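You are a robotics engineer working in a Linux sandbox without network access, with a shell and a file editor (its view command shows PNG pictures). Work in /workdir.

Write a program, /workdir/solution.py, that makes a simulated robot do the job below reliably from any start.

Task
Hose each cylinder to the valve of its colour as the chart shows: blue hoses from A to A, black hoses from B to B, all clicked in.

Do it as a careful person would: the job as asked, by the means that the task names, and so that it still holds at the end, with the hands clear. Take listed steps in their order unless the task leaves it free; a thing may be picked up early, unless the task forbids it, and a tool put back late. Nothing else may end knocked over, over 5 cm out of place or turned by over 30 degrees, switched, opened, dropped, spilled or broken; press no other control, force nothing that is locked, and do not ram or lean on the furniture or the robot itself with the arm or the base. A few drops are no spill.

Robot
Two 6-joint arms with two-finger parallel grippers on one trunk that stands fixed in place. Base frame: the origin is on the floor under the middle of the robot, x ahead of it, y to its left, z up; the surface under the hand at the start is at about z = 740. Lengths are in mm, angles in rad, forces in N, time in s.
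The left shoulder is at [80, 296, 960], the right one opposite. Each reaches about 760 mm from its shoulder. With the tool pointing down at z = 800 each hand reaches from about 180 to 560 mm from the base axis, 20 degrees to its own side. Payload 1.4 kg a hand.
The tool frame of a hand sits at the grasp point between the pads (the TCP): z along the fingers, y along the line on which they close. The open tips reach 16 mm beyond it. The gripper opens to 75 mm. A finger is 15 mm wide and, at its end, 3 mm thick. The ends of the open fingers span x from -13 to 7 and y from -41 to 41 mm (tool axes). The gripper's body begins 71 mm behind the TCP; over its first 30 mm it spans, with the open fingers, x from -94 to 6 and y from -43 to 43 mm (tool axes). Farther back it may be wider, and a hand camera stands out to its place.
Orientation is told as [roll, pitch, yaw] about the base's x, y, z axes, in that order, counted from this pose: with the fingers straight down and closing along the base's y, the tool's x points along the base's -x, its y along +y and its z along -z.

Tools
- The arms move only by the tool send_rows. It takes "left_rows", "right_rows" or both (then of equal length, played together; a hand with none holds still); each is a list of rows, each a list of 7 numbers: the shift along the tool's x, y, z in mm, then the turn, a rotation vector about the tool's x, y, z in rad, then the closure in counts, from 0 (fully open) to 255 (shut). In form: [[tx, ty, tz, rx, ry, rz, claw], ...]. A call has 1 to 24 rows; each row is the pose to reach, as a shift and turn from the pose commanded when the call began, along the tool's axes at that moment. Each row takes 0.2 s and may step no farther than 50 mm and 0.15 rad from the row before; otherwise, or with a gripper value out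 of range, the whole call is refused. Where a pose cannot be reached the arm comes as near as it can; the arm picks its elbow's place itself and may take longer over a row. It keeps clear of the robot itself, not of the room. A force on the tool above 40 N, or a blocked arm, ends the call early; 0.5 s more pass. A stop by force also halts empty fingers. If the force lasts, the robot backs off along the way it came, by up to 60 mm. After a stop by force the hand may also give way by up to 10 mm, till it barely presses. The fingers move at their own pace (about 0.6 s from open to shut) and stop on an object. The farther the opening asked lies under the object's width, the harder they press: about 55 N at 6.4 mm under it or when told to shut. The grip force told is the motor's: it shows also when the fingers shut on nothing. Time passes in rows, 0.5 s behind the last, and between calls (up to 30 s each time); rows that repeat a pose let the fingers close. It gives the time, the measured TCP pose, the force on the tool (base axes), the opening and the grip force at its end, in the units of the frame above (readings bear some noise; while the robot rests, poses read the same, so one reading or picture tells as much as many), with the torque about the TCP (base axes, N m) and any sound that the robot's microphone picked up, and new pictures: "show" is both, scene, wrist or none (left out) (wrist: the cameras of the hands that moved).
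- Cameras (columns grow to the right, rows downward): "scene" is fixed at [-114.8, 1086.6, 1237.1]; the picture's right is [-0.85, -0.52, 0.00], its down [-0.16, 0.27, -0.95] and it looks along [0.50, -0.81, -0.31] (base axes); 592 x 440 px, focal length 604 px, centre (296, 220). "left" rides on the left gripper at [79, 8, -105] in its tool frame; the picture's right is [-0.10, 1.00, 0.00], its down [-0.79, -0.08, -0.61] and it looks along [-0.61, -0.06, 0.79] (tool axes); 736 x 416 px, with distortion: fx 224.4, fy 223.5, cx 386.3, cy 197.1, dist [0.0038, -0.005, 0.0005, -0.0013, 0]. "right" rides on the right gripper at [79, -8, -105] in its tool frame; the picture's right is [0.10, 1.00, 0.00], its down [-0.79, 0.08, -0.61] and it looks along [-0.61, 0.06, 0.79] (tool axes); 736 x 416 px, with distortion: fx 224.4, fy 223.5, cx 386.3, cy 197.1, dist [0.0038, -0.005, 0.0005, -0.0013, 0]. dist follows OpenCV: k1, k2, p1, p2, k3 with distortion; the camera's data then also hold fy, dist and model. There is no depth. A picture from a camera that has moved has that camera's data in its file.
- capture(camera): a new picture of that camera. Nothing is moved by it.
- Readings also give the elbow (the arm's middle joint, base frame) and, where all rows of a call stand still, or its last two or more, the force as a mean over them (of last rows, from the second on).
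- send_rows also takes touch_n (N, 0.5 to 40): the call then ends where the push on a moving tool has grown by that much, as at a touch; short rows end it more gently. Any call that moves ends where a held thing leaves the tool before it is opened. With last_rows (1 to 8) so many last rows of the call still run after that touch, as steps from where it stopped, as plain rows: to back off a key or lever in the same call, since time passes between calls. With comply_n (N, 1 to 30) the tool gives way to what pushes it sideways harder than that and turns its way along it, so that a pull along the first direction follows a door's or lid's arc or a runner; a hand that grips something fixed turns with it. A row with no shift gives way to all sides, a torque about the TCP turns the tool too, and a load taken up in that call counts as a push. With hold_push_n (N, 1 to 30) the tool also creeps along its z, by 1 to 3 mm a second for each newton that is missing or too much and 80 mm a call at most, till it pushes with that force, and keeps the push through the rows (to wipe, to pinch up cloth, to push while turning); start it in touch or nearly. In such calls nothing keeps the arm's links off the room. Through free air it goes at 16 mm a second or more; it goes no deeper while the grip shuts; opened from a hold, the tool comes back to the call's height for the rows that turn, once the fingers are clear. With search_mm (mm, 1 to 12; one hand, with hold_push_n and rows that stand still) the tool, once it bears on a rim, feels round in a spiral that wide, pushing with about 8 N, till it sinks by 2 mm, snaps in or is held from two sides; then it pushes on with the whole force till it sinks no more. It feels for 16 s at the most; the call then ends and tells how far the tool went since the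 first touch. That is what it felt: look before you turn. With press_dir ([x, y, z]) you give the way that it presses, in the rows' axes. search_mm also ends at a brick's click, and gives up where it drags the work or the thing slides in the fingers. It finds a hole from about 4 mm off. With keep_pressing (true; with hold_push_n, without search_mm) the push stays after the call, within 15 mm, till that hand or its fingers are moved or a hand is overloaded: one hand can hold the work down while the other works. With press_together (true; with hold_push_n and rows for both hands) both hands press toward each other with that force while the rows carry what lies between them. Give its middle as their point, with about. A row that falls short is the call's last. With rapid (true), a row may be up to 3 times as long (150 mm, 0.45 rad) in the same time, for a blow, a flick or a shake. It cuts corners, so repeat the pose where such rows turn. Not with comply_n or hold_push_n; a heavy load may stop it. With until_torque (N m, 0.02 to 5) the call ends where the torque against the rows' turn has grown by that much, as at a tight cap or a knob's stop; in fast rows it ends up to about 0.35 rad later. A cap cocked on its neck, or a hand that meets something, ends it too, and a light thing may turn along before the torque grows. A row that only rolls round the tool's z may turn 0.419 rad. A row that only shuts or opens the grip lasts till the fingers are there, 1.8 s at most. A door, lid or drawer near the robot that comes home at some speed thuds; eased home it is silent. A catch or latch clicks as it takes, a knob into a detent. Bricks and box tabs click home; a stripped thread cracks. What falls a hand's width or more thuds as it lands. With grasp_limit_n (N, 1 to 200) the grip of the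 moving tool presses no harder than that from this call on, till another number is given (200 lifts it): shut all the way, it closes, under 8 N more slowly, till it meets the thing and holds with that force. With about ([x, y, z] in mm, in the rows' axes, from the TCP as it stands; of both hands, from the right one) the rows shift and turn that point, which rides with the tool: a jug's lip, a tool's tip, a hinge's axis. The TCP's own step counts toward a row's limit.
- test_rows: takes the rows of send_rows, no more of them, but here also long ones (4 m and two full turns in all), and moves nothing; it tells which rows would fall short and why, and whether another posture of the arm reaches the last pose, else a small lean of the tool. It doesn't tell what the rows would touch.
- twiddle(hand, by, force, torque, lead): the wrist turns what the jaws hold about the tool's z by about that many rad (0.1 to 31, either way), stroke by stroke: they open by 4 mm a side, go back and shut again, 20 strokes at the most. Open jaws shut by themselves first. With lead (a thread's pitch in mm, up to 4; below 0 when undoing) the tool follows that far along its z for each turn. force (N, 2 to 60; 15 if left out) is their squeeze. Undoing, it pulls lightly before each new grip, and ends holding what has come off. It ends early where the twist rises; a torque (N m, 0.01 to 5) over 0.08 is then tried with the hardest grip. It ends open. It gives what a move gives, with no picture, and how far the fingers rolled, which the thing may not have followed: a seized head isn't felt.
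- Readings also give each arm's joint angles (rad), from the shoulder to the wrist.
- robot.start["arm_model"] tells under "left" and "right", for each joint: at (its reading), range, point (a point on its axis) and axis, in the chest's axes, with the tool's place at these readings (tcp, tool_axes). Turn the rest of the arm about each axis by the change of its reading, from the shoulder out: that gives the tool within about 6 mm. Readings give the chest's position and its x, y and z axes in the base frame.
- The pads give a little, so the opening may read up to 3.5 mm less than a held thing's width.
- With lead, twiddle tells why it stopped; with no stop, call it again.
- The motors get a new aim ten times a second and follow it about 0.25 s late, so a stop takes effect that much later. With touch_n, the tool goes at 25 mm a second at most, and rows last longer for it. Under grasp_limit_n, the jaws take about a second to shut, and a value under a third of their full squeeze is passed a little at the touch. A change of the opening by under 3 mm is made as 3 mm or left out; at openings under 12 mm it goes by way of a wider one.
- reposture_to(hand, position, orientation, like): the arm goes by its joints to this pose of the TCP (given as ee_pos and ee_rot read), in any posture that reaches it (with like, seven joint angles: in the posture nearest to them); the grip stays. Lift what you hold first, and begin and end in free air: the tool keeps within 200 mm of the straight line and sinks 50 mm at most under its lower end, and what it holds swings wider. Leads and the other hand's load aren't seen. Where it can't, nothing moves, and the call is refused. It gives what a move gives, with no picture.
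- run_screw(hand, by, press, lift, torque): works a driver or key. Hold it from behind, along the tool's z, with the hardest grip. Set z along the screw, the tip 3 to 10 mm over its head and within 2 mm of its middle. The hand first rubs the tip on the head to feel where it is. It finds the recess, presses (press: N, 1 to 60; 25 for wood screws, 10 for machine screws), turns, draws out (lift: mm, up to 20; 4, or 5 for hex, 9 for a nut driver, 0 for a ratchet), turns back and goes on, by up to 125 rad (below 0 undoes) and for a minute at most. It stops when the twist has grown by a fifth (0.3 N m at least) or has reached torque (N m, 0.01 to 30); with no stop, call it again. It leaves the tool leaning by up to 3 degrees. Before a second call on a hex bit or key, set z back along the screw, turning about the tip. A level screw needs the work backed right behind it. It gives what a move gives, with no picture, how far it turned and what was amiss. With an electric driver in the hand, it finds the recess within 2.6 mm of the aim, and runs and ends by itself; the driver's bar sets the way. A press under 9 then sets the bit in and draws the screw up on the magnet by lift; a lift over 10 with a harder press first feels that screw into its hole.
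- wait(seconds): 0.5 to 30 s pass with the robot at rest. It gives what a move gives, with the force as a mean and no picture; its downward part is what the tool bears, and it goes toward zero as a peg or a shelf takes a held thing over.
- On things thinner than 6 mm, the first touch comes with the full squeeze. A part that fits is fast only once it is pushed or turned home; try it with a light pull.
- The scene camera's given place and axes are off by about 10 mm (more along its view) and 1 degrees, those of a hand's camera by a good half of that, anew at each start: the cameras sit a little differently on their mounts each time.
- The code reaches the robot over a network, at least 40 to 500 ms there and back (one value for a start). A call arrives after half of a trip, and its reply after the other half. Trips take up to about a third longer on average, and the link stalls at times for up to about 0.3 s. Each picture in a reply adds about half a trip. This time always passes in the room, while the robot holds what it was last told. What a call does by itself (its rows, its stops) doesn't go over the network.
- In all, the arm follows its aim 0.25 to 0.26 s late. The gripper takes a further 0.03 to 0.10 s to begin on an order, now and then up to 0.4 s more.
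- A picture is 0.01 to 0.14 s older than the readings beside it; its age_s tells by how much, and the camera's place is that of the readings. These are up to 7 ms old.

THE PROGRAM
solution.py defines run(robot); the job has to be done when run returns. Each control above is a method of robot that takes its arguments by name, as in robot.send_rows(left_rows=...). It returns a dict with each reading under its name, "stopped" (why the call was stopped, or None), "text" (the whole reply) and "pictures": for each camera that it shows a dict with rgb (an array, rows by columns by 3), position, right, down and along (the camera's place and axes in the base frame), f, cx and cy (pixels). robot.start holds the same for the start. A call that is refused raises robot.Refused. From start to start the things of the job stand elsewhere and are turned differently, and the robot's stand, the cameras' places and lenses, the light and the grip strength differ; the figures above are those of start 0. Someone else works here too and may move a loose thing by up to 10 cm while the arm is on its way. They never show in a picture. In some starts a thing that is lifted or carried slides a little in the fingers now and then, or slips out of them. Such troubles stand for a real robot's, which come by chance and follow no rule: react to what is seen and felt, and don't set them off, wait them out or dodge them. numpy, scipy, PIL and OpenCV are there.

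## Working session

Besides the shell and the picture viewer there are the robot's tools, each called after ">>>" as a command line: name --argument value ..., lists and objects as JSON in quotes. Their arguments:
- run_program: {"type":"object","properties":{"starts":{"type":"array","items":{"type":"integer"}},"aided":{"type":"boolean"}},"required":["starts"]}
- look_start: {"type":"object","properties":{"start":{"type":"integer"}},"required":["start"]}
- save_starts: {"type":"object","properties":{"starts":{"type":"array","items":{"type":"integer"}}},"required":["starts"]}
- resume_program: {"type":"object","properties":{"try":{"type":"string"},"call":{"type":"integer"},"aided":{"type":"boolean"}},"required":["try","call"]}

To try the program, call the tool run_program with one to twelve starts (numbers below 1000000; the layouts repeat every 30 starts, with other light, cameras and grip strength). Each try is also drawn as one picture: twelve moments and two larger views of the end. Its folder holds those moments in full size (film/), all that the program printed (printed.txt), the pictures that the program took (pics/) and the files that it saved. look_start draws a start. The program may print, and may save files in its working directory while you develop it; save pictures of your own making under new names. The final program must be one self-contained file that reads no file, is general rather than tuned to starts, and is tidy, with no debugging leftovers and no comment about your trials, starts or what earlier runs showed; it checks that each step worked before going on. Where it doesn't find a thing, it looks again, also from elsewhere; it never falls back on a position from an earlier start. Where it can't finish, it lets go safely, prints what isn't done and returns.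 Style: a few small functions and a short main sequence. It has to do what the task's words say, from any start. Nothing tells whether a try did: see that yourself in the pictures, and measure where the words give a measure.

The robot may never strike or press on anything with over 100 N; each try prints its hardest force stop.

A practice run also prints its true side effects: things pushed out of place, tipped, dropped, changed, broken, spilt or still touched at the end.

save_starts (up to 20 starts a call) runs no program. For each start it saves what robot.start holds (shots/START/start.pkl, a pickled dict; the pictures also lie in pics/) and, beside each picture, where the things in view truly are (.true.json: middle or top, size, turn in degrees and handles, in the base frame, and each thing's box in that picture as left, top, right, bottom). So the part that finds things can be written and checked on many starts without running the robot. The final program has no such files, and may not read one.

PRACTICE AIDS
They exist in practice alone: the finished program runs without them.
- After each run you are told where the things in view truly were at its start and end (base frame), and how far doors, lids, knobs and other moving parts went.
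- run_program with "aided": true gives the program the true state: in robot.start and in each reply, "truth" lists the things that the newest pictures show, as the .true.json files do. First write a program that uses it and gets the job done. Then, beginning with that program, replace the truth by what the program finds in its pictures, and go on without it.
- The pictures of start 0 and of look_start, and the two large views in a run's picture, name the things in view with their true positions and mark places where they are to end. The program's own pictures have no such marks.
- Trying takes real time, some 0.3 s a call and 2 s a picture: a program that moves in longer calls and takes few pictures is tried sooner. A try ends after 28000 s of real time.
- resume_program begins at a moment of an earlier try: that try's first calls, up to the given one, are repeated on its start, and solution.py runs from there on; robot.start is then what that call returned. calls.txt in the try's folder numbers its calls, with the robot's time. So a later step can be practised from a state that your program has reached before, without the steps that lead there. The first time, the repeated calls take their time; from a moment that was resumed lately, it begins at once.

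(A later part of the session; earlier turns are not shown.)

```bash
cd /workdir/dev; cp -r /workdir/dev /workdir/dev_bak_055 2>/dev/null; wc -l a_geom.py b_kin.py c_arm.py d_plate.py e_plugs.py f_fetch.py g_take.py h_insert.py i_main.py; cat all.sh; cat a_geom.py b_kin.py c_arm.py
```

```text
  148 a_geom.py
   47 b_kin.py
  214 c_arm.py
  226 d_plate.py
  141 e_plugs.py
  231 f_fetch.py
  100 g_take.py
  285 h_insert.py
   94 i_main.py
 1486 total
#!/bin/bash
cd /workdir/dev; ./build.sh a_geom.py b_kin.py c_arm.py d_plate.py e_plugs.py f_fetch.py g_take.py h_insert.py i_main.py x_help.py "$@"
import re
from contextlib import suppress
from itertools import permutations

import cv2
import numpy as np
from scipy.spatial.transform import Rotation

UP = np.array([0.0, 0.0, 1.0])
DOWN = np.diag([-1.0, 1.0, -1.0, 1.0])


# ---------------------------------------------------------------- geometry

def unit(v):
    v = np.asarray(v, float)
    return v / np.maximum(np.linalg.norm(v, axis=-1, keepdims=True), 1e-9)


def norm(v):
    return np.linalg.norm(v, axis=-1)


def wrap(angle):
    return (angle + np.pi) % (2 * np.pi) - np.pi


def pose(R=np.eye(3), p=(0, 0, 0)):
    """Homogeneous transform(s) from rotation matrices and positions."""
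    R, p = np.asarray(R, float), np.asarray(p, float)
    T = np.zeros(np.broadcast_shapes(R.shape[:-2], p.shape[:-1]) + (4, 4))
    T[..., :3, :3], T[..., :3, 3], T[..., 3, 3] = R, p, 1
    return T


def shift(*p):
    return pose(p=p if len(p) == 3 else p[0])


def turn(axis, angle):
    """Rotation(s) about the x, y or z axis (0, 1, 2)."""
    angle = np.asarray(angle, float)
    T = pose(p=np.zeros(angle.shape + (3,)))
    i, j = (axis + 1) % 3, (axis + 2) % 3
    T[..., i, i] = T[..., j, j] = np.cos(angle)
    T[..., j, i], T[..., i, j] = np.sin(angle), -np.sin(angle)
    return T


def twist(v):
    """Transform from a shift v[:3] and a rotation vector v[3:]."""
    return pose(cv2.Rodrigues(np.array(v[3:6], float))[0], v[:3])


def untwist(T):
    return np.r_[T[:3, 3], Rotation.from_matrix(T[:3, :3]).as_rotvec()]


def inv(T):
    return np.linalg.inv(T)


def apply(T, points):
    return np.asarray(points, float) @ np.swapaxes(T[..., :3, :3], -1, -2) + (
        T[..., None, :3, 3] if T.ndim > 2 else T[:3, 3])


def aim(p, yaw=0.0, lean=0.0):
    """Tool at p, its camera behind it as seen along yaw, the fingers leaning forward by lean."""
    return shift(p) @ turn(2, yaw) @ turn(1, -np.asarray(lean)) @ DOWN


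def between(A, B, step=40.0, angle=0.12):
    """Poses on the straight way from A (left out) to B."""
    d = untwist(inv(A) @ B)
    n = int(max(norm(d[:3]) / step, norm(d[3:]) / angle)) + 1
    return [A @ twist(d * k / n) for k in range(1, n + 1)]


def choices(*values):
    """All combinations of the values, as one array for each."""
    return [g.ravel() for g in np.meshgrid(*values)]


def fit(residual, x, rounds=6, soft=2.0, eps=1e-4):
    """Robust Gauss-Newton; the residuals are in standard deviations."""
    x = np.array(x, float)
    for _ in range(rounds):
        r = residual(x)
        J = np.stack([(residual(x + eps * e) - r) / eps for e in np.eye(len(x))], 1)
        w = np.ones(len(r))
        for _ in range(4):
            d = np.linalg.lstsq(J * w[:, None], -r * w, rcond=None)[0]
            w = (1 + ((r + J @ d) / soft) ** 2) ** -0.5
        x += d
        if np.abs(J @ d).max() < 0.02:
            break
    return x


class View:
    """A picture and the pose T of its camera."""

    def __init__(self, picture, T):
        self.rgb, self.T = picture["rgb"].astype(np.float32), T
        self.K = np.array([[picture["f"], 0, picture["cx"] - 0.5],
                           [0, picture.get("fy", picture["f"]), picture["cy"] - 0.5], [0, 0, 1]])
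        self.dist = np.array(picture.get("dist", np.zeros(5)), float)
        self.size = np.array(self.rgb.shape[1::-1])

    def pixel(self, c):
        """Pixels of points given in the camera's axes."""
        x, y = np.moveaxis(c[..., :2] / np.maximum(c[..., 2:], 1e-3), -1, 0)
        r2 = np.minimum(x * x + y * y, 5.0)
        k1, k2, p1, p2, k3 = self.dist
        g = 1 + r2 * (k1 + r2 * (k2 + r2 * k3))
        u = x * g + 2 * p1 * x * y + p2 * (r2 + 2 * x * x)
        v = y * g + 2 * p2 * x * y + p1 * (r2 + 2 * y * y)
        return np.stack([u, v], -1) * np.diag(self.K)[:2] + self.K[:2, 2]

    def project(self, points, T=None):
        return self.pixel(apply(inv(self.T if T is None else T), points))

    def inside(self, px, rim=0):
        return ((px >= rim) & (px <= self.size - 1 - rim)).all(-1)

    def rays(self, px):
        n = cv2.undistortPoints(np.array(px, float).reshape(-1, 1, 2), self.K, self.dist)[:, 0]
        return unit(np.c_[n, np.ones(len(n))] @ self.T[:3, :3].T)

    def hit(self, px, z):
        d = self.rays(px)
        return self.T[:3, 3] + d * (z - self.T[2, 3]) / d[:, 2:]

    def sample(self, points, image=None):
        return sample(self.rgb if image is None else image, self.project(points))


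def blur(image, sigma):
    return cv2.GaussianBlur(image, (0, 0), sigma)


def sample(image, px):
    """Bilinear values of an image at an array of pixels; zero outside it."""
    flat = np.clip(px, -9, 9999).reshape(-1, 2).astype(np.float32)
    grid = np.resize(flat, (-(-len(flat) // 1024), 1024, 2))
    out = cv2.remap(image, grid, None, cv2.INTER_LINEAR).reshape((-1,) + image.shape[2:])
    return out[:len(flat)].reshape(px.shape[:-1] + image.shape[2:])


# ---------------------------------------------------------------- kinematics

SHOULDER_OUT, UPPER_ARM, FOREARM, WRIST = 20.0, 264.0, 252.24, 74.0
FLANGE = shift(-44.0, 0, -166.3) @ DOWN
STIFFNESS = np.array([80, 80, 80, 10, 10, 10]) * 1000.0  # of the joints, N mm per rad
LIMITS = np.array([[-2.5, 2.5], [-1.53, 2.05], [-1.5, 1.24], [-2.86, 0.2], [-1.53, 1.53], [-2.05, 2.05]])


def frames(base, q):
    """Frames at the shoulder, the elbow, the two wrist joints and the tool."""
    q = np.moveaxis(np.asarray(q, float), -1, 0)
    shoulder = shift(base) @ turn(2, q[0]) @ shift(SHOULDER_OUT, 0, 0) @ turn(1, q[1])
    elbow = shoulder @ shift(0, 0, UPPER_ARM) @ turn(1, q[2])
    wrist = elbow @ shift(FOREARM, 0, 0) @ turn(1, q[3])
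    hand = wrist @ shift(0, 0, -WRIST) @ turn(0, q[4]) @ turn(2, q[5])
    return shoulder, elbow, wrist, hand, hand @ FLANGE


def joints(base, T):
    """Joint angles for tool pose(s); the farther out of reach, the more the elbow comes out beyond its limit."""
    hand = shift(-base) @ T @ inv(FLANGE)
    heading = np.arctan2(hand[..., 1, 3], hand[..., 0, 3])
    M = turn(2, -heading) @ hand
    pitch = np.arctan2(M[..., 0, 2], M[..., 2, 2])
    r = M[..., 0, 3] - SHOULDER_OUT + WRIST * np.sin(pitch)
    z = M[..., 2, 3] + WRIST * np.cos(pitch)
    stretch = (r * r + z * z - UPPER_ARM ** 2 - FOREARM ** 2) / (2 * UPPER_ARM * FOREARM)
    bend = np.arccos(np.clip(stretch, -1, 1))
    lift = np.arctan2(r, z) - np.arctan2(FOREARM * np.sin(bend), UPPER_ARM + FOREARM * np.cos(bend))
    elbow = bend - np.pi / 2
    return np.stack([heading, lift, elbow - 2 * np.maximum(stretch - 1, 0), pitch - lift - elbow,
                     -np.arcsin(np.clip(M[..., 1, 2], -1, 1)), np.arctan2(M[..., 1, 0], M[..., 1, 1])], -1)


def shaken(q, strokes):
    """Joint angles that swing about q, less and less, and end there: that shakes the friction out.

    A straight arm would read the swings as a great force, so it swings less."""
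    swings = np.linspace(0.010, 0.003, strokes) * (-1) ** np.arange(strokes)
    return q + np.r_[swings, 0][:, None] * np.clip((q[2] + np.pi / 2) / 0.6, 0.3, 1)


def slack(q):
    """How far the joint nearest to a limit is from it."""
    return np.minimum(q - LIMITS[:, 0], LIMITS[:, 1] - q).min(-1)


# Balls (x, y, z, radius) that cover an arm, in the frames of the elbow, the wrist and the tool.
ELBOW_BALLS = np.array([[115, 0, 0, 48], [185, 0, 0, 48]])
WRIST_BALLS = np.array([[0, 0, 0, 48], [0, 0, -70, 35], [36, 0, -70, 35], [73, 0, -70, 35]])
TOOL_BALLS = np.array([[-44, 0, -166, 35], [-44, 0, -120, 38], [-75, 30, -85, 20], [-75, -30, -85, 20],
                       [-15, 30, -85, 20], [-15, -30, -85, 20], [-85, 40, -62, 8], [-85, -40, -62, 8],
                       [-20, 0, -35, 26], [0, 0, 0, 14], [45, 0, -122, 10], [90, 0, -116, 18]])
RADII = np.r_[ELBOW_BALLS, WRIST_BALLS, TOOL_BALLS][:, 3]


class Box:
    """An obstacle between two corners, which are given in the frame T."""

    def __init__(self, low, high, T=np.eye(4)):
        self.low, self.high, self.into = low, high, inv(T)

    def gap(self, points):
        c = apply(self.into, points)
        return norm(c - np.clip(c, self.low, self.high))


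TRUNK = [Box([-500, -500, 700], [157, 500, 930]), Box([20, 250, 900], [125, 345, 1010]), Box([20, -345, 900], [125, -250, 1010])]


class Mishap(Exception):
    """A step did not work."""


class Arm:
    """One arm; poses are true ones, as far as the calibration knows them."""

    def __init__(self, robot, side):
        self.robot, self.side, self.other = robot, side, None
        self.sign = 1 if side == "left" else -1
        self.base = np.array(robot.start["arm_model"][side]["point"][0]) * [1, 1, 0] + robot.start["chest position"]
        self.error = np.zeros(12)  # six joint offsets, then the camera's shift and turn on its mount
        self.claw, self.grip = 0, None
        self.note(robot.start)
        self.command = self.read
        picture = robot.start["pictures"][side]
        axes = Rotation.from_matrix(np.transpose([picture[k] for k in ("right", "down", "along")]))
        self.mount = inv(self.read) @ pose(axes.as_matrix(), picture["position"])

    def note(self, reply):
        self.reply = reply
        axes = Rotation.from_euler("xyz", reply[self.side + "_ee_rot"]).as_matrix()
        self.read = pose(axes, reply[self.side + "_ee_pos"]) @ DOWN
        self.q = joints(self.base, self.read)
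        self.width = reply[self.side + "_grip_width"]
        self.force = np.array(reply[self.side + "_wrist_force"])

    def tool_at(self, q, error=None):
        error = self.error if error is None else error
        return frames(self.base, q + error[:6])[-1]

    def eye(self, error=None):
        """The camera's pose in the tool frame."""
        return twist((self.error if error is None else error)[6:]) @ self.mount

    @property
    def tool(self):
        return self.tool_at(self.q)

    def joints_for(self, T):
        return joints(self.base, T) - self.error[:6]

    def as_read(self, T):
        return frames(self.base, np.clip(self.joints_for(T), *LIMITS.T))[-1]

    def aims(self, T, tip, force):
        """What the soft joints have to be told so that they hold pose(s) T while the tip exerts a force."""
        q = self.joints_for(T)
        work = (self.tool_at(q[..., None, :] + 1e-4 * np.eye(7, 6)) @ tip)[..., :3, 3] @ force
        return q + (work[..., :6] - work[..., 6:]) / 1e-4 / STIFFNESS

    def heading(self, p):
        return np.arctan2(p[1] - self.base[1], p[0] - self.base[0])

    def balls(self, T):
        elbow, wrist = frames(self.base, np.clip(joints(self.base, T), *LIMITS.T))[1:3]
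        return np.concatenate([apply(elbow, ELBOW_BALLS[:, :3]), apply(wrist, WRIST_BALLS[:, :3]), apply(T, TOOL_BALLS[:, :3])], -2)

    def room(self, T, boxes=(), other=None):
        """Millimetres left at pose(s) T to the other arm, the trunk and the boxes; a joint limit counts alike."""
        mine, theirs = self.balls(T), self.other.balls(self.other.tool if other is None else other)
        gaps = [(norm(mine[..., None, :] - theirs) - RADII).min(-1)]
        gaps += [box.gap(mine) for box in (*TRUNK, *boxes)]
        return np.minimum((np.min(gaps, 0) - RADII).min(-1), 200 * slack(self.joints_for(T)))

    def view(self):
        return View(self.robot.capture(camera=self.side)["pictures"][self.side], self.tool @ self.eye())

    def line(self, *goals, step=40.0, angle=0.12):
        poses = [self.command]
        for T in goals:
            poses += between(poses[-1], self.as_read(T), step, angle)
        return poses[1:] + poses[-1:]

    def move(self, *goals, step=40.0):
        """Straight moves through the goals."""
        drive({self: self.line(*goals, step=step)})

    def arc(self, stops):
        """Poses through the stops along which all joints turn evenly."""
        q = np.clip(self.joints_for(np.array(stops)), *LIMITS.T)
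        return self.tool_at(np.concatenate([np.linspace(a, b, int(abs(b - a).max() * 150) + 2) for a, b in zip(q, q[1:])]))

    def stay(self):
        """A move that is cut short leaves the commanded pose in doubt; this sets it to what the arm reads."""
        position, orientation, like = (self.reply[self.side + name] for name in ("_ee_pos", "_ee_rot", "_joint angles"))
        self.command = self.read
        with suppress(self.robot.Refused):
            self.robot.reposture_to(hand=self.side, position=position, orientation=orientation, like=like)
            dbg('  stay', self.side) #dbg

    def travel(self, goal, boxes, step=35.0):
        """Goes to a far pose, over the top where the direct way has too little room."""
        start, best = self.tool, None
        enough = min(25, *self.room(np.array([start, goal]), boxes) - 3)
        for a, b in ((0, 0), (50, 0), (0, 50), (50, 50), (110, 50), (50, 110), (110, 110), (170, 110), (110, 170)):
            path = self.arc([start, shift(0, 0, a) @ start, shift(0, 0, b) @ goal, goal])
            room = min(self.room(path[::4], boxes).min(), enough)
            if best is None or room > best[0]:
                best = room, path
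        if best[0] < enough: dbg('TIGHT travel', self.side, best[0], enough)
        poses = [self.command]
        for T in self.as_read(best[1]):
            d = untwist(inv(poses[-1]) @ T)
            if norm(d[:3]) > step or norm(d[3:]) > step / 300:
                poses.append(T)
        drive({self: poses[1:] + [self.as_read(goal)] * 2})

    def best_of(self, poses, cost, boxes, least=10):
        """Index of the cheapest pose that has room, or None; each row of poses has to have room as a whole."""
        room = self.room(poses, boxes).reshape(len(poses), -1).min(1)
        cost = np.where(room > least, cost - np.minimum(room, least + 25), np.inf)
        return cost.argmin() if np.isfinite(cost.min()) else None

    def near(self, T, boxes, least=15):
        """The pose nearest to T that has room."""
        x, y, z, lean, roll = choices(*[(0, -30, 30, -60, 60, -100, 100)] * 2, (0, -25, 25, -50, 50), (0, -0.2, 0.2), (0, -0.2, 0.2))
        poses = shift(np.c_[x, y, z]) @ T @ turn(1, lean) @ turn(0, roll)
        best = self.best_of(poses, 2 * norm(np.c_[x, y, z, 200 * lean, 250 * roll]), boxes, least)
        if best is None:
            raise Mishap("the " + self.side + " hand has no room where it has to go")
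        return poses[best]

    def settle(self, goal, within=0.7, tries=4):
        """Takes out what the soft joints leave between the goal and the tool."""
        for _ in range(tries):
            miss = untwist(inv(self.tool) @ goal)
            if norm(miss[:3]) < within and norm(miss[3:]) < 0.02:
                break
            target = self.command @ twist(miss)
            drive({self: [target] * 2})

    def creep(self, goal):
        """Goes in short steps; where something holds the hand back, it gives way again. Tells whether it got there."""
        steps = len(between(self.command, self.as_read(goal), 11, 0.11))
        way = np.linspace(joints(self.base, self.command), joints(self.base, self.as_read(goal)), steps + 1)
        poses = frames(self.base, way)[-1]
        lags = [] #dbg
        for last, T in zip(poses, poses[1:]):
            drive({self: [T]})
            lags.append('%.0f/%.0f' % (norm((self.read - T)[:3, 3]), self.force[2])) #dbg
            if norm((self.read - T)[:3, 3]) > 20 or self.force[2] < -7.5:
                drive({self: [last]})
                dbg('  held', self.side, *lags)
                return False
        if max(int(l.split('/')[0]) for l in lags) > 11: dbg('  crept', self.side, *lags)
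        return True

    def open(self, width):
        self.claw = int(np.clip(round(255 * (1 - width / 75)), 0, 255))
        drive({self: [self.command] * 2})


def drive(plan, pressing=False):
    """Plays each arm's poses, as the readings count them."""
    plan = {arm: [T for A, B in zip([arm.command, *poses], poses) for T in between(A, B, 48, 0.145)]
            for arm, poses in plan.items()}
    length, arm = max(map(len, plan.values())), next(iter(plan))
    robot, both = arm.robot, (arm, arm.other)
    for start in range(0, length, 24):
        part = {arm: [poses[k * len(poses) // length] for k in range(start, min(start + 24, length))]
                for arm, poses in plan.items()}
        rows = {arm.side + "_rows": [[*map(float, untwist(inv(arm.command) @ T)), arm.claw] for T in poses]
                for arm, poses in part.items()}
        try:
            reply = robot.send_rows(**rows)
        except robot.Refused as refusal:
            raise Mishap("a move was refused: " + str(refusal))
        cut = reply["stopped"] or "out of reach" in reply["text"]
        for arm in both:
            arm.note(reply)
            if reply["stopped"] or cut and arm in part:
                arm.stay()
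            elif arm in part:
                arm.command = part[arm][-1]
        for arm in both:
            if arm.grip and arm.width < 9:
                arm.grip = None
                raise Mishap("a plug slipped out of the " + arm.side + " hand")
        if reply["stopped"] and not pressing:
            raise Mishap("a move was stopped: " + reply["stopped"])
        if cut:
            return


def make_arms(robot):
    left, right = Arm(robot, "left"), Arm(robot, "right")
    left.other, right.other = right, left
    return left, right
```

```bash
cd /workdir/dev; cat g_take.py
```

```text
# ---------------------------------------------------------------- getting both ends into the hands

TAKE_SLANT = np.radians(59)  # at less slant the gripper's body would push the hose away
TAKE_DEPTH, HELD_DEPTH = 7.0, 10.0  # a standing plug gives way a little toward the fingertips
STANDING_TILT = np.radians(11)  # the hose draws the free plug's top at least so far toward the holding hand


def standing_spot(arm, plate):
    """Where the free plug of the held hose is to stand, so that both legs are just in front of the plate."""
    farther = arm.sign * arm.grip.bend
    return np.array([max(plate.place[0] - 165 + 30 * farther, 250 + 20 * farther), 0, TABLE_Z])


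def stand(arm, plate):
    """Stands the free plug of the held hose on its nipple; tells about where it is."""
    s, side, spot = arm.sign, -arm.sign * arm.grip.bend, standing_spot(arm, plate)

    def holding(y, z):
        return aim(spot + [62 * side, s * y, z], -s * np.pi / 2, arm.grip.slant)
    height = max(arm.tool[2, 3] - TABLE_Z, 200)
    if s * arm.tool[1, 3] > 150:
        arm.travel(arm.near(holding(300 + max(0, s * plate.place[1]), height), plate.boxes), plate.boxes, 25)
    if height > 250:
        arm.travel(arm.near(holding(30, height), plate.boxes, 0), plate.boxes, 25)
    arm.travel(arm.near(holding(30, 165), plate.boxes, 0), plate.boxes, 15)
    arm.robot.wait(seconds=1.5)
    arm.move(holding(30, 90), holding(50, 60), step=8)
    return spot


def find_standing(arm, plate, colour, spot):
    """Measures the plug that stands near a spot from three sides."""
    arm.open(75)
    views = []
    for yaw in (-0.55, 0.55, 0):
        T = shift(spot) @ turn(2, yaw - arm.sign * np.pi / 2) @ aim([-75, 0, 125], 0, 0.3)
        arm.travel(arm.near(T, plate.boxes, 8), plate.boxes)
        keep('look',st=state(plate),side=arm.side,what='stand',spot=spot) #dbg
        views.append(arm.view())
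    maps = [materials(view, colour) for view in views]
    found = find_plugs(views, maps, spot, 75, 0.6, np.radians([7, 15, 25, 35]),
                       arm.sign * np.pi / 2 + np.array([-1.5, 1.6]))
    dbg('  standing', [(round(f[0], 2), f[1][:3, 3].round().tolist()) for f in found[:3]]); tell(arm.robot, colour)

    def lifted(plug):
        return plug[2, 3] - plug_at(0, 0, 0, np.arccos(np.clip(-plug[2, 0], -1, 1)))[2, 3]

    def prior(plug):
        more = arm.sign * plug[1, 0] - STANDING_TILT
        return [lifted(plug) / 1.2, more / (0.1 if more > 0 else 0.01)]
    for _, plug in found[:1]:
        plug = refine_plug(views, maps, refine_plug(views, maps, plug, prior, 40), prior, 40)
        sight = plug[:3, 3] - views[-1].T[:3, 3]
        dbg('  lifted', lifted(plug))
        if abs(lifted(plug)) < 12 and norm((plug - arm.other.tool)[:2, 3]) > 40:
            return shift(-sight / sight[2] * lifted(plug)) @ plug
    arm.other.grip.bend *= -1
    raise Mishap("the free plug was not seen standing")


def take(arm, plate, colour, spot):
    """Grips the standing plug from the side; where room is short, the closing fingers right it sideways."""
    plug = find_standing(arm, plate, colour, spot)
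    middle, (righted, roll) = apply(plug, [-24, 0, 0]), choices((0, 0.5, 1), np.arange(0, 6.28, 0.1))
    plugs = shift(middle) @ turn(1, righted * np.clip(plug[0, 0], -0.25, 0.25)) @ shift(-middle) @ plug
    at = grasp(plugs, TAKE_SLANT, TAKE_DEPTH, roll=roll)
    poses = np.stack([at @ shift(15, 0, -35), at], 1)
    in_hoses = np.maximum(-arm.room(poses, plate.boxes).min(1), 0)
    best = arm.best_of(poses, 100 * norm(at[:, :2, 1] - [arm.sign, 0]) + 3 * in_hoses + 8 * righted, plate.solid, 2)
    if best is None:
        raise Mishap("the free plug is out of reach")
    before, at = poses[best]
    arm.open(32)
    arm.travel(before, plate.boxes, 25)
    arm.settle(before, 1.5)
    arm.move(at, step=8)
    arm.settle(at, 1.5, 2)
    plug = inv(arm.tool) @ plugs[best]
    arm.open(0)
    dbg('take', arm.side, (arm.tool @ plug)[:3, 3].round(1), 'axis', (arm.tool @ plug)[:3, 0], 'miss', untwist(inv(at) @ arm.tool).round(2), righted[best], arm.width)
    if not 11.3 < arm.width < 16.5:
        let_go(arm)
        raise Mishap("the fingers missed the free plug")
    arm.grip = Grip(plug, arm.other.grip.bend)


def let_go(arm):
    arm.grip = None
    arm.open(28)
    arm.move(arm.tool @ shift(0, 0, -25), shift(60 * UP) @ arm.tool @ shift(0, 0, -25), step=15)


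def put_down(arm, plate):
    """Stands the held hose on the table and lets it sink over like a gate, so that it is not kinked."""
    spot = shift(standing_spot(arm, plate)[0] - 62 * arm.sign * arm.grip.bend, arm.sign * 350, TABLE_Z) @ turn(2, -arm.sign * np.pi / 2)
    arm.travel(arm.near(spot @ holding_at(arm.grip, 0, [0, 0, 140]), plate.boxes, 0), plate.boxes, 20)
    arm.move(*(spot @ holding_at(arm.grip, tilt, [40 * tilt, 0, 12 + 30 * np.cos(tilt)]) for tilt in np.linspace(0, 1.57, 7)), step=12)
    let_go(arm)
```

```bash
cd /workdir/dev; cat h_insert.py i_main.py
```

```text
# ---------------------------------------------------------------- plugging in

GRIPPER = np.array([[[-94, -43, -190], [6, 43, -58]], [[-45, -18, -58], [7, 18, 16]], [[6, -15, -135], [105, 15, -100]]])
BLOCKS = np.array([[x, 20, 16, 165] for x in (-56, 0, 56)])  # middles and half sizes of the rows on the plate
STRAIGHT_ELBOW = -1.02  # beyond this the arm neither yields nor feels well
# Where a plug may come down, counted from its port, so that the hand then pushes fitted hoses aside rather than down.
DESCENTS = np.array([[0, 0, 0], [-45, 0, 0], [-30, 30, 0], [-30, -30, 0], [0, 32, 0], [0, -32, 0]])


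def at_port(port, yaw):
    return shift(PORTS[port]) @ turn(2, yaw)


def holding_at(grip, tilt, offset):
    """The tool's pose (port frame) that has the plug's tip at an offset, the plug tilted with its top forward."""
    T = aim([0, 0, 0], 0, grip.slant - tilt)
    return shift(offset - (T @ grip.plug)[..., :3, 3]) @ T


class Plugging:
    """An arm that brings its plug to a port; offsets count from the port, with x pointing away from the hand."""

    def __init__(self, arm, plate, port, yaw, lean, *descent):
        self.arm, self.port, self.on_plate, self.descent = arm, port, at_port(port, yaw), np.array(descent)
        self.frame, self.tilt, self.upright = plate.T @ self.on_plate, arm.grip.slant - lean, 0.012
        self.lead, self.landed, self.clicked = np.zeros(6), 0.0, False

    @property
    def plug(self):
        return self.arm.tool @ self.arm.grip.plug

    @property
    def tip(self):
        return (inv(self.frame) @ self.plug)[:3, 3]

    @property
    def sunk(self):
        """How far the tip is below where it touched down."""
        return self.landed - self.plug[2, 3]

    def pose(self, tilt, offset):
        return self.frame @ holding_at(self.arm.grip, tilt, offset)

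    def aims(self, tilt, offset, force=(0, 0, 0)):
        return self.arm.aims(self.pose(tilt, offset), self.arm.grip.plug, self.frame[:3, :3] @ force) + self.lead

    def play(self, aims):
        drive({self.arm: list(frames(self.arm.base, np.array(aims))[-1])}, pressing=True)
        text = self.arm.reply["text"]
        self.clicked = (self.clicked or "snap" in text) and not re.search(r"\bpop\b", text)

    def ease(self, goal, rows=3, shake=0):
        """Goes to these aims, and shakes the joints there with so many strokes."""
        start = joints(self.arm.base, self.arm.command)
        rows = max(rows, int(norm(goal - start) / 0.06) + 1)
        self.play([*np.linspace(start, goal, rows + 1)[1:], *shaken(goal, shake)])

    def look(self):
        """Corrects where the port is taken to be, and the plug in the fingers."""
        view = self.arm.view()
        self.arm.grip.check(self.arm, view)
        T = self.on_plate @ inv(self.frame) @ view.T
        for reach in (8.0, 3.0):
            ports, pixels = trace_ports(view, T, reach, half_hidden=self.port)
            if len(ports):
                T = camera_from_ports(view, T, ports, pixels, 2, 0.015)
        self.frame = view.T @ inv(T) @ self.on_plate
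        self.ports=ports; keep('hover', side=self.arm.side, frame=self.frame, T=view.T, plug=self.plug) #dbg

    def land(self, aside, press):
        """Sets the tilted nipple down beyond the hole; the joints get a lead against hoses that push the hand off."""
        over = np.array([11, aside, 7])
        log = [] #dbg
        for _ in range(4):
            self.ease(self.aims(self.tilt, over), 2, 2)
            self.look()
            log.append(self.tip.round(1)) #dbg
            if norm(self.tip - over) < 4.5:
                break
            if not self.arm.reply["stopped"]:
                self.lead = np.clip(self.lead + 0.8 * (self.aims(self.tilt, over) - self.lead - self.arm.q), -0.08, 0.08)
        self.ease(self.aims(self.tilt, over * [1, 1, 0], -UP))
        self.ease(self.aims(self.tilt, over * [1, 1, 0], -press * UP), 2)
        self.look()
        self.landed = self.plug[2, 3]
        dbg('land', self.arm.side, *log, self.lead.round(2), self.arm.grip.quality, self.arm.width, len(self.ports), '' if self.port in self.ports else 'PORT NOT SEEN')

    def seat(self, aside, press):
        """Draws the nipple back over the port till it drops in, and rights it there; tells whether it sank."""
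        self.land(aside, press)
        top, least, sideways, stalls = self.tip[2], 2 + press / 4, 0.0, 0
        pull, hole = least, np.clip(-2.4 * (top + 0.85), -5, 3)  # the landing's height tells the error along the line of sight
        log = ['hole %.1f' % hole, str(self.tip.round(1))] #dbg
        for _ in range(22):
            last = self.tip
            way = unit([-max(last[0] - hole, 3), 1.2 * (aside - last[1]), 0])
            self.ease(self.aims(self.tilt, last + 1.5 * way, pull * way + [0, sideways, -press]), 1)
            self.look()
            left, moved = self.tip[0] - hole, (self.tip - last) @ way
            log.append('%.1f:%s%s' % (pull, self.tip.round(1), '' if self.port in self.ports else '?')) #dbg
            stalls = stalls + 1 if moved < 0.5 else 0
            pull += 0.5 * (moved < 1.5)
            sideways += 0.25 * np.clip(aside - self.tip[1], -2, 2) * (moved < 1.5)
            dipped = stalls and left < 4.5 and self.tip[2] < top - 0.7
            if dipped or stalls > 1 and left < 2.5 and pull > least + 1.2 or left < -7 or pull > 10:
                break
        if -7 < left < 5:
            self.ease(self.aims(self.tilt, self.tip - UP, pull / 2 * way - 9 * UP), 1)
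            self.ease(self.aims(self.upright, self.tip - 2 * UP, -9 * UP), 5, 4)
            if 1 < self.sunk < 3:
                self.pulse(self.upright, 17)
        dbg('drag', self.arm.side, round(np.degrees(self.arm.grip.slant)), *log, 'press %.1f side %.1f upright %.1f' % (press, sideways, self.sunk))
        return self.sunk > 2.5 and norm(self.tip[:2] - [hole, 0]) < 7

    def find_hole(self):
        for aside, press in ((0, 4), (0, 6), (1.2, 5), (-1.2, 5), (0, 7)):
            if self.seat(aside, press):
                return True
            self.lift()
        return False

    def pulse(self, tilt, peak):
        """Pushes the seated plug, as hard as the arm's aims have room for."""
        pushes = np.minimum([12, 16, 19, 22, peak - 1, peak, 20, 14, 8], peak)
        aims = np.array([self.aims(tilt, self.tip - 2 * UP, -push * UP) for push in pushes])
        self.play(aims[(self.arm.room(self.arm.tool_at(aims)) > -2) | (pushes < 15)])
        self.peak = pushes[self.arm.room(self.arm.tool_at(aims)) > -2].max(initial=0) #dbg

    def snap(self):
        """Pushes till it clicks; the plug latches only when quite upright, so the tilt follows the way that it sinks."""
        depths, step = {}, 0
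        while len(depths) < 7 and not self.clicked and (len(depths) < 2 or max(depths.values()) > 4):
            tilt = self.upright + 0.055 * step
            if depths:
                self.ease(self.aims(tilt, self.tip - UP, -8 * UP), 2, 2)
            tip = self.tip #dbg
            self.pulse(tilt, min(25 + len(depths), 28))
            depths[step] = self.sunk
            dbg('pulse', self.arm.side, round(np.degrees(tilt), 1), self.peak, tip.round(1), self.tip.round(1), 'sunk %.1f' % self.sunk, self.clicked)
            low, high = min(depths), max(depths)
            step = low - 1 if low > -3 and (depths[low] + 0.5 * low >= depths[high] + 0.5 * high or high > 3) else high + 1
        self.upright = np.clip(self.upright + 0.03 * max(depths, key=depths.get, default=0), -0.05, 0.09)
        return self.clicked

    def push_home(self):
        """Tells whether the seated plug clicked in; between the rounds it is lifted out and seated anew."""
        for k in range(3):
            if k:
                self.lift()
            if (k == 0 or self.find_hole()) and self.snap():
                self.unload()
                break
        return self.clicked

    def unload(self):
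        self.ease(self.aims(self.arm.grip.slant - np.arccos(-self.arm.tool[2, 2]), self.tip + 3 * UP))

    def lift(self):
        self.unload()
        for pull in range(6, 22, 2):
            if self.clicked:
                self.play([self.aims(self.upright, self.tip, pull * UP)])
        self.ease(self.aims(0.1, self.tip * [1, 1, 0] + 16 * UP), 3, 2)


def bending(poses, points, sinking):
    """How sharply a hose has to give way to the gripper in each row of poses, whichever way it does so best."""
    c = apply(inv(poses), points)[..., None, :]
    low, high = c - GRIPPER[:, 0] + 4, GRIPPER[:, 1] + 4 - c
    hit = row, step, point, _ = np.nonzero((np.minimum(low, high) > 0).all(-1))
    T, harms = poses[row, step], np.zeros((5, len(poses)))
    ahead = unit(T[:, :3, 2] * [1, 1, 0])
    trapped = sinking & (((points[point] - T[:, :3, 3]) * ahead).sum(-1) < 10)
    for harm, angle in zip(harms, np.radians([-90, -45, 0, 45, 90])):
        way = np.einsum("ni,nij->nj", apply(turn(2, angle), ahead), T[:, :3, :3])
        escape = (np.where(way > 0, high[hit], low[hit]) / (abs(way) + 1e-6)).min(-1)
        ease = np.where(trapped, 1 + np.cos(angle), 1 - np.cos(angle) / 2)
        np.maximum.at(harm, row, escape * ease * (100 / points[point, 2]) ** 1.5)
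    return harms.min(0)


def stances(arm, plate, port, other_port, hoses):
    """Yaws, leans and descents for a hand at a port, and what speaks against each: alone, and with each hose in place."""
    swerve, lean, k = choices(np.radians(np.arange(-40, 111, 5)), np.radians([38, 42, 46]), range(len(DESCENTS)))
    yaw, tilt, descent = arm.sign * (swerve - np.pi / 2), TAKE_SLANT - lean, DESCENTS[k]
    grip = Grip(inv(grasp(np.eye(4), TAKE_SLANT, HELD_DEPTH)), 0)
    ways = [holding_at(grip, 0 * tilt, [0, 0, -10]), holding_at(grip, tilt, [12, 0, 0])]
    ways += [holding_at(grip, tilt * (170 - z) / 156, descent + z * UP) for z in range(14, 171, 26)]
    poses = at_port(port, yaw)[:, None] @ np.stack(ways, 1)
    other = plate.T @ at_port(other_port, arm.sign * np.pi / 2) @ ways[1][0]
    room = arm.room(plate.T @ poses, plate.solid[2:], other)
    pushing = arm.room(arm.tool_at(arm.aims(plate.T @ poses[:, 0], grip.plug, -22 * UP)), (), other)
    camera = apply(poses[:, 0], [[90, 0, -116]])
    over_block = (abs(camera[..., :2] - BLOCKS[:, :2]) < BLOCKS[:, 2:] + 16).all(-1).any(-1)
    stretched = STRAIGHT_ELBOW - arm.joints_for(plate.T @ poses[:, :3])[..., 2].min(1)
    tight = np.maximum([20 - room[:, :3].min(1), 1 - room.min(1) / 5, 4 * (2 - pushing), 70 * stretched], 0)
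    alone = 3000 * over_block + 2 * (tight ** 2).sum(0) + 60 * swerve ** 2 + 100 * ((tilt.max() - tilt) / 0.07) ** 3 + norm(descent)
    return np.c_[yaw, lean, descent], alone, {
        hose: bending(poses[:, :2], arch(hose), False) ** 2
        + np.mean([bending(poses[:, 2:], arch(hose, sway), True) ** 2 for sway in (-35, 0, 35)], 0) for hose in hoses}


def plan(plate, hoses):
    """Orders the hoses, each with a stance for both hands, so that the hands keep clear of those plugged before."""
    ends = {port: stances(arm, plate, port, other, hoses) for hose in hoses for arm, port, other in zip(plate.arms, hose, hose[::-1])}

    def best(port, before):
        stance, alone, with_hose = ends[port]
        cost = alone + sum(with_hose[hose] for hose in before)
        return cost.min(), *stance[cost.argmin()]

    def steps(order):
        return np.array([[best(port, order[:k]) for port in hose] for k, hose in enumerate(order)])
    order = min(permutations(hoses), key=lambda order: (steps(order)[..., 0] ** 2).sum())
    dbg('plan', *['%d,%d '%h+'/'.join('%d@%d%s%s'%(c,round(np.degrees(y)),'*'*int(t>0.7),'[%d,%d]'%(u,v) if u or v else '') for c,y,t,u,v,_ in x)+' |' for h,x in zip(order,steps(order))])
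    return list(zip(order, steps(order)[..., 1:]))


def raised(T, z):
    return shift(max(0, z - T[2, 3]) * UP) @ T


def withdraw(arm, plate, side):
    """Takes a hand out from under the hoses toward a side and up; where one holds it, it tips forward till that slides off."""
    edge, lean = arm.tool @ shift(-94, 0, -85), np.arccos(-arm.tool[2, 2])
    back = -unit(edge[:3, 2] * [1, 1, 0])

    def tipped(pitch, away, aside):
        return shift(away * back + (6 + away / 2) * UP) @ edge @ turn(1, pitch) @ shift(94, aside, 85)
    arm.creep(tipped(0.2, 5, 0))
    for pitch, away, aside in ((0.2, 10, 45 * side), (lean / 2, 30, 70 * side), (lean, 45, 70 * side),
                               *((lean + 0.4, 45, y) for y in (70 * side, 50, -50))):
        low = arm.near(tipped(pitch, away, aside), plate.solid[2:], 3)
        arm.creep(low)
        if arm.creep(arm.near(raised(low, plate.place[2] + 180), plate.solid)):
            return
        dbg('withdraw', arm.side, '%d/%d' % (np.degrees(pitch), aside))
        arm.other.view(); arm.view() #dbg
    raise Mishap("the " + arm.side + " hand is caught in a hose")


def failing_end(ends):
    """Seats both plugs and then pushes both home; tells the end at which that fails, if any."""
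    try:
        return next((end for step in (Plugging.find_hole, Plugging.push_home) for end in ends if not step(end)), None)
    except Mishap:
        dbg('MISHAP a plug slipped out')
        return min(ends, key=lambda end: bool(end.arm.grip))


def carry(arms, poses, step=25):
    drive({arm: arm.line(T, step=step, angle=0.08) for arm, T in zip(arms, poses)})


def plug_in(plate, hose, stances):
    """Brings both held plugs to their ports and clicks them in; failing that, one hand has the hose in front again."""
    ends = [Plugging(arm, plate, port, *stance) for arm, port, stance in zip(plate.arms, hose, stances)]
    height = 170 if plate.hoses else 50
    front = [shift(0, end.arm.sign * 15, 0) @ raised(end.arm.tool, plate.place[2] + height + 20) for end in ends]
    carry(plate.arms, front)
    carry(plate.arms, [end.pose(0, end.descent + height * UP) for end in ends])
    keep('top', st=state(plate)) #dbg
    for arm in plate.arms:
        arm.grip.check(arm, arm.view())
    dbg('top', *[a.grip.quality for a in plate.arms])
    carry(plate.arms, [end.pose(end.tilt, end.descent + [5, 0, 16]) for end in ends], 20)
    keep('over', st=state(plate)) #dbg
    failed = failing_end(sorted(ends, key=lambda end: end.arm.grip.plug[2, 3]))
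    if not failed:
        plate.hoses.append(hose)
    for end in ends:
        if failed and end.arm.grip:
            end.lift()
        else:
            end.arm.grip = None
            end.arm.open(28)
    keep('open', st=state(plate)) #dbg
    for end in sorted(ends[::1 if PORT_IS_A[hose[0]] else -1], key=lambda end: bool(end.arm.grip)):
        withdraw(end.arm, plate, np.sign(end.descent[1]))
    if failed:
        carry(plate.arms, [raised(T, plate.place[2] + 210) for T in front])
        let_go(failed.arm)
        raise Mishap("a plug did not go into its port")


# ---------------------------------------------------------------- the job

def attempt(step, *arguments):
    """Runs a step that may fail; tells the mishap, if there was one."""
    try:
        step(*arguments)
    except Mishap as mishap:
        pass  # print
        dbg('MISHAP', mishap)
        return mishap
    return None


def rise(arm, plate):
    """Lifts a hand clear of the hoses; it keeps a plug that it holds well, and nothing else."""
    if not arm.grip and arm.claw > 200:
        arm.open(25)
    z = plate.place[2] + (250 if arm.grip and arm.tool[0, 3] > plate.place[0] - 80 else 170)
    if arm.tool[2, 3] < z - 30:
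        arm.move(arm.near(raised(arm.tool, z), plate.solid, 0), step=25)


def regrip(holder, plate, colour, misses):
    """Gets the free plug into the other hand; where that keeps failing, the hose is laid down to be picked anew."""
    park(holder.other, plate)
    if misses > 3:
        return put_down(holder, plate)
    take(holder.other, plate, colour, stand(holder, plate))


def connect(plate, hose, stances):
    """Fits one hose, going on from whatever the hands hold after a mishap."""
    colour, tried, misses, searches = colour_of(hose), [], 0, 0
    for _ in range(30):
        holders = [arm for arm in plate.arms if arm.grip]
        misses = misses + 1 if len(holders) == 1 else 0
        keep('step', st=state(plate)); dbg('STEP', hose, colour, [a.side for a in holders]) #dbg
        if len(holders) == 2:
            mishap = attempt(plug_in, plate, hose, stances)
        elif holders:
            mishap = attempt(regrip, holders[0], plate, colour, misses)
        else:
            mishap = attempt(fetch, plate, colour, tried)
        for arm in plate.arms if mishap else ():
            attempt(rise, arm, plate)
        searches += isinstance(mishap, NoHose)
        if hose in plate.hoses or searches > 1:
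            return
        if robot_time() > TLIMIT: raise TimeoutError #dbg
    for arm in plate.arms:
        if arm.grip and (arm.other.grip or attempt(put_down, arm, plate)):
            attempt(let_go, arm)


def colour_of(hose):
    return "blue" if PORT_IS_A[hose[0]] else "black"


def open_ports(plate):
    """The ports that a last look from both sides shows empty."""
    empty = set()
    for arm in plate.arms:
        attempt(park, arm.other, plate)
        T = aim(apply(plate.T, [0, arm.sign * 150, 200]), -arm.sign * np.pi / 2, 0.2)
        attempt(lambda: arm.travel(arm.near(T, plate.boxes), plate.boxes))
        view = arm.view()
        empty.update(trace_ports(view, inv(plate.T) @ view.T, 6.0)[0])
    return empty


def run(robot):
    try:
        plate = learn_plate(make_arms(robot))
        steps = plan(plate, plate.wanted())
    except Mishap as mishap:
        print("Not done: no hose is fitted, as", mishap)
        return
    keep('cal', st=state(plate)); dbg('plate', plate.place, plate.rms, len(plate.sightings)) #dbg
    finish(plate, steps)


def finish(plate, steps):
    for hose, stances in steps:
        connect(plate, hose, stances)
        dbg('DONE', hose, hose in plate.hoses)
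    empty = open_ports(plate)
    dbg('NOTE empty', *empty)
    for arm in plate.arms:
        attempt(park, arm, plate)
    for hose, _ in steps:
        if hose not in plate.hoses or empty.intersection(hose):
            print("Not done: the", colour_of(hose), "hose of the", ("near", "middle", "far")[hose[0] // 4], "valve")
```

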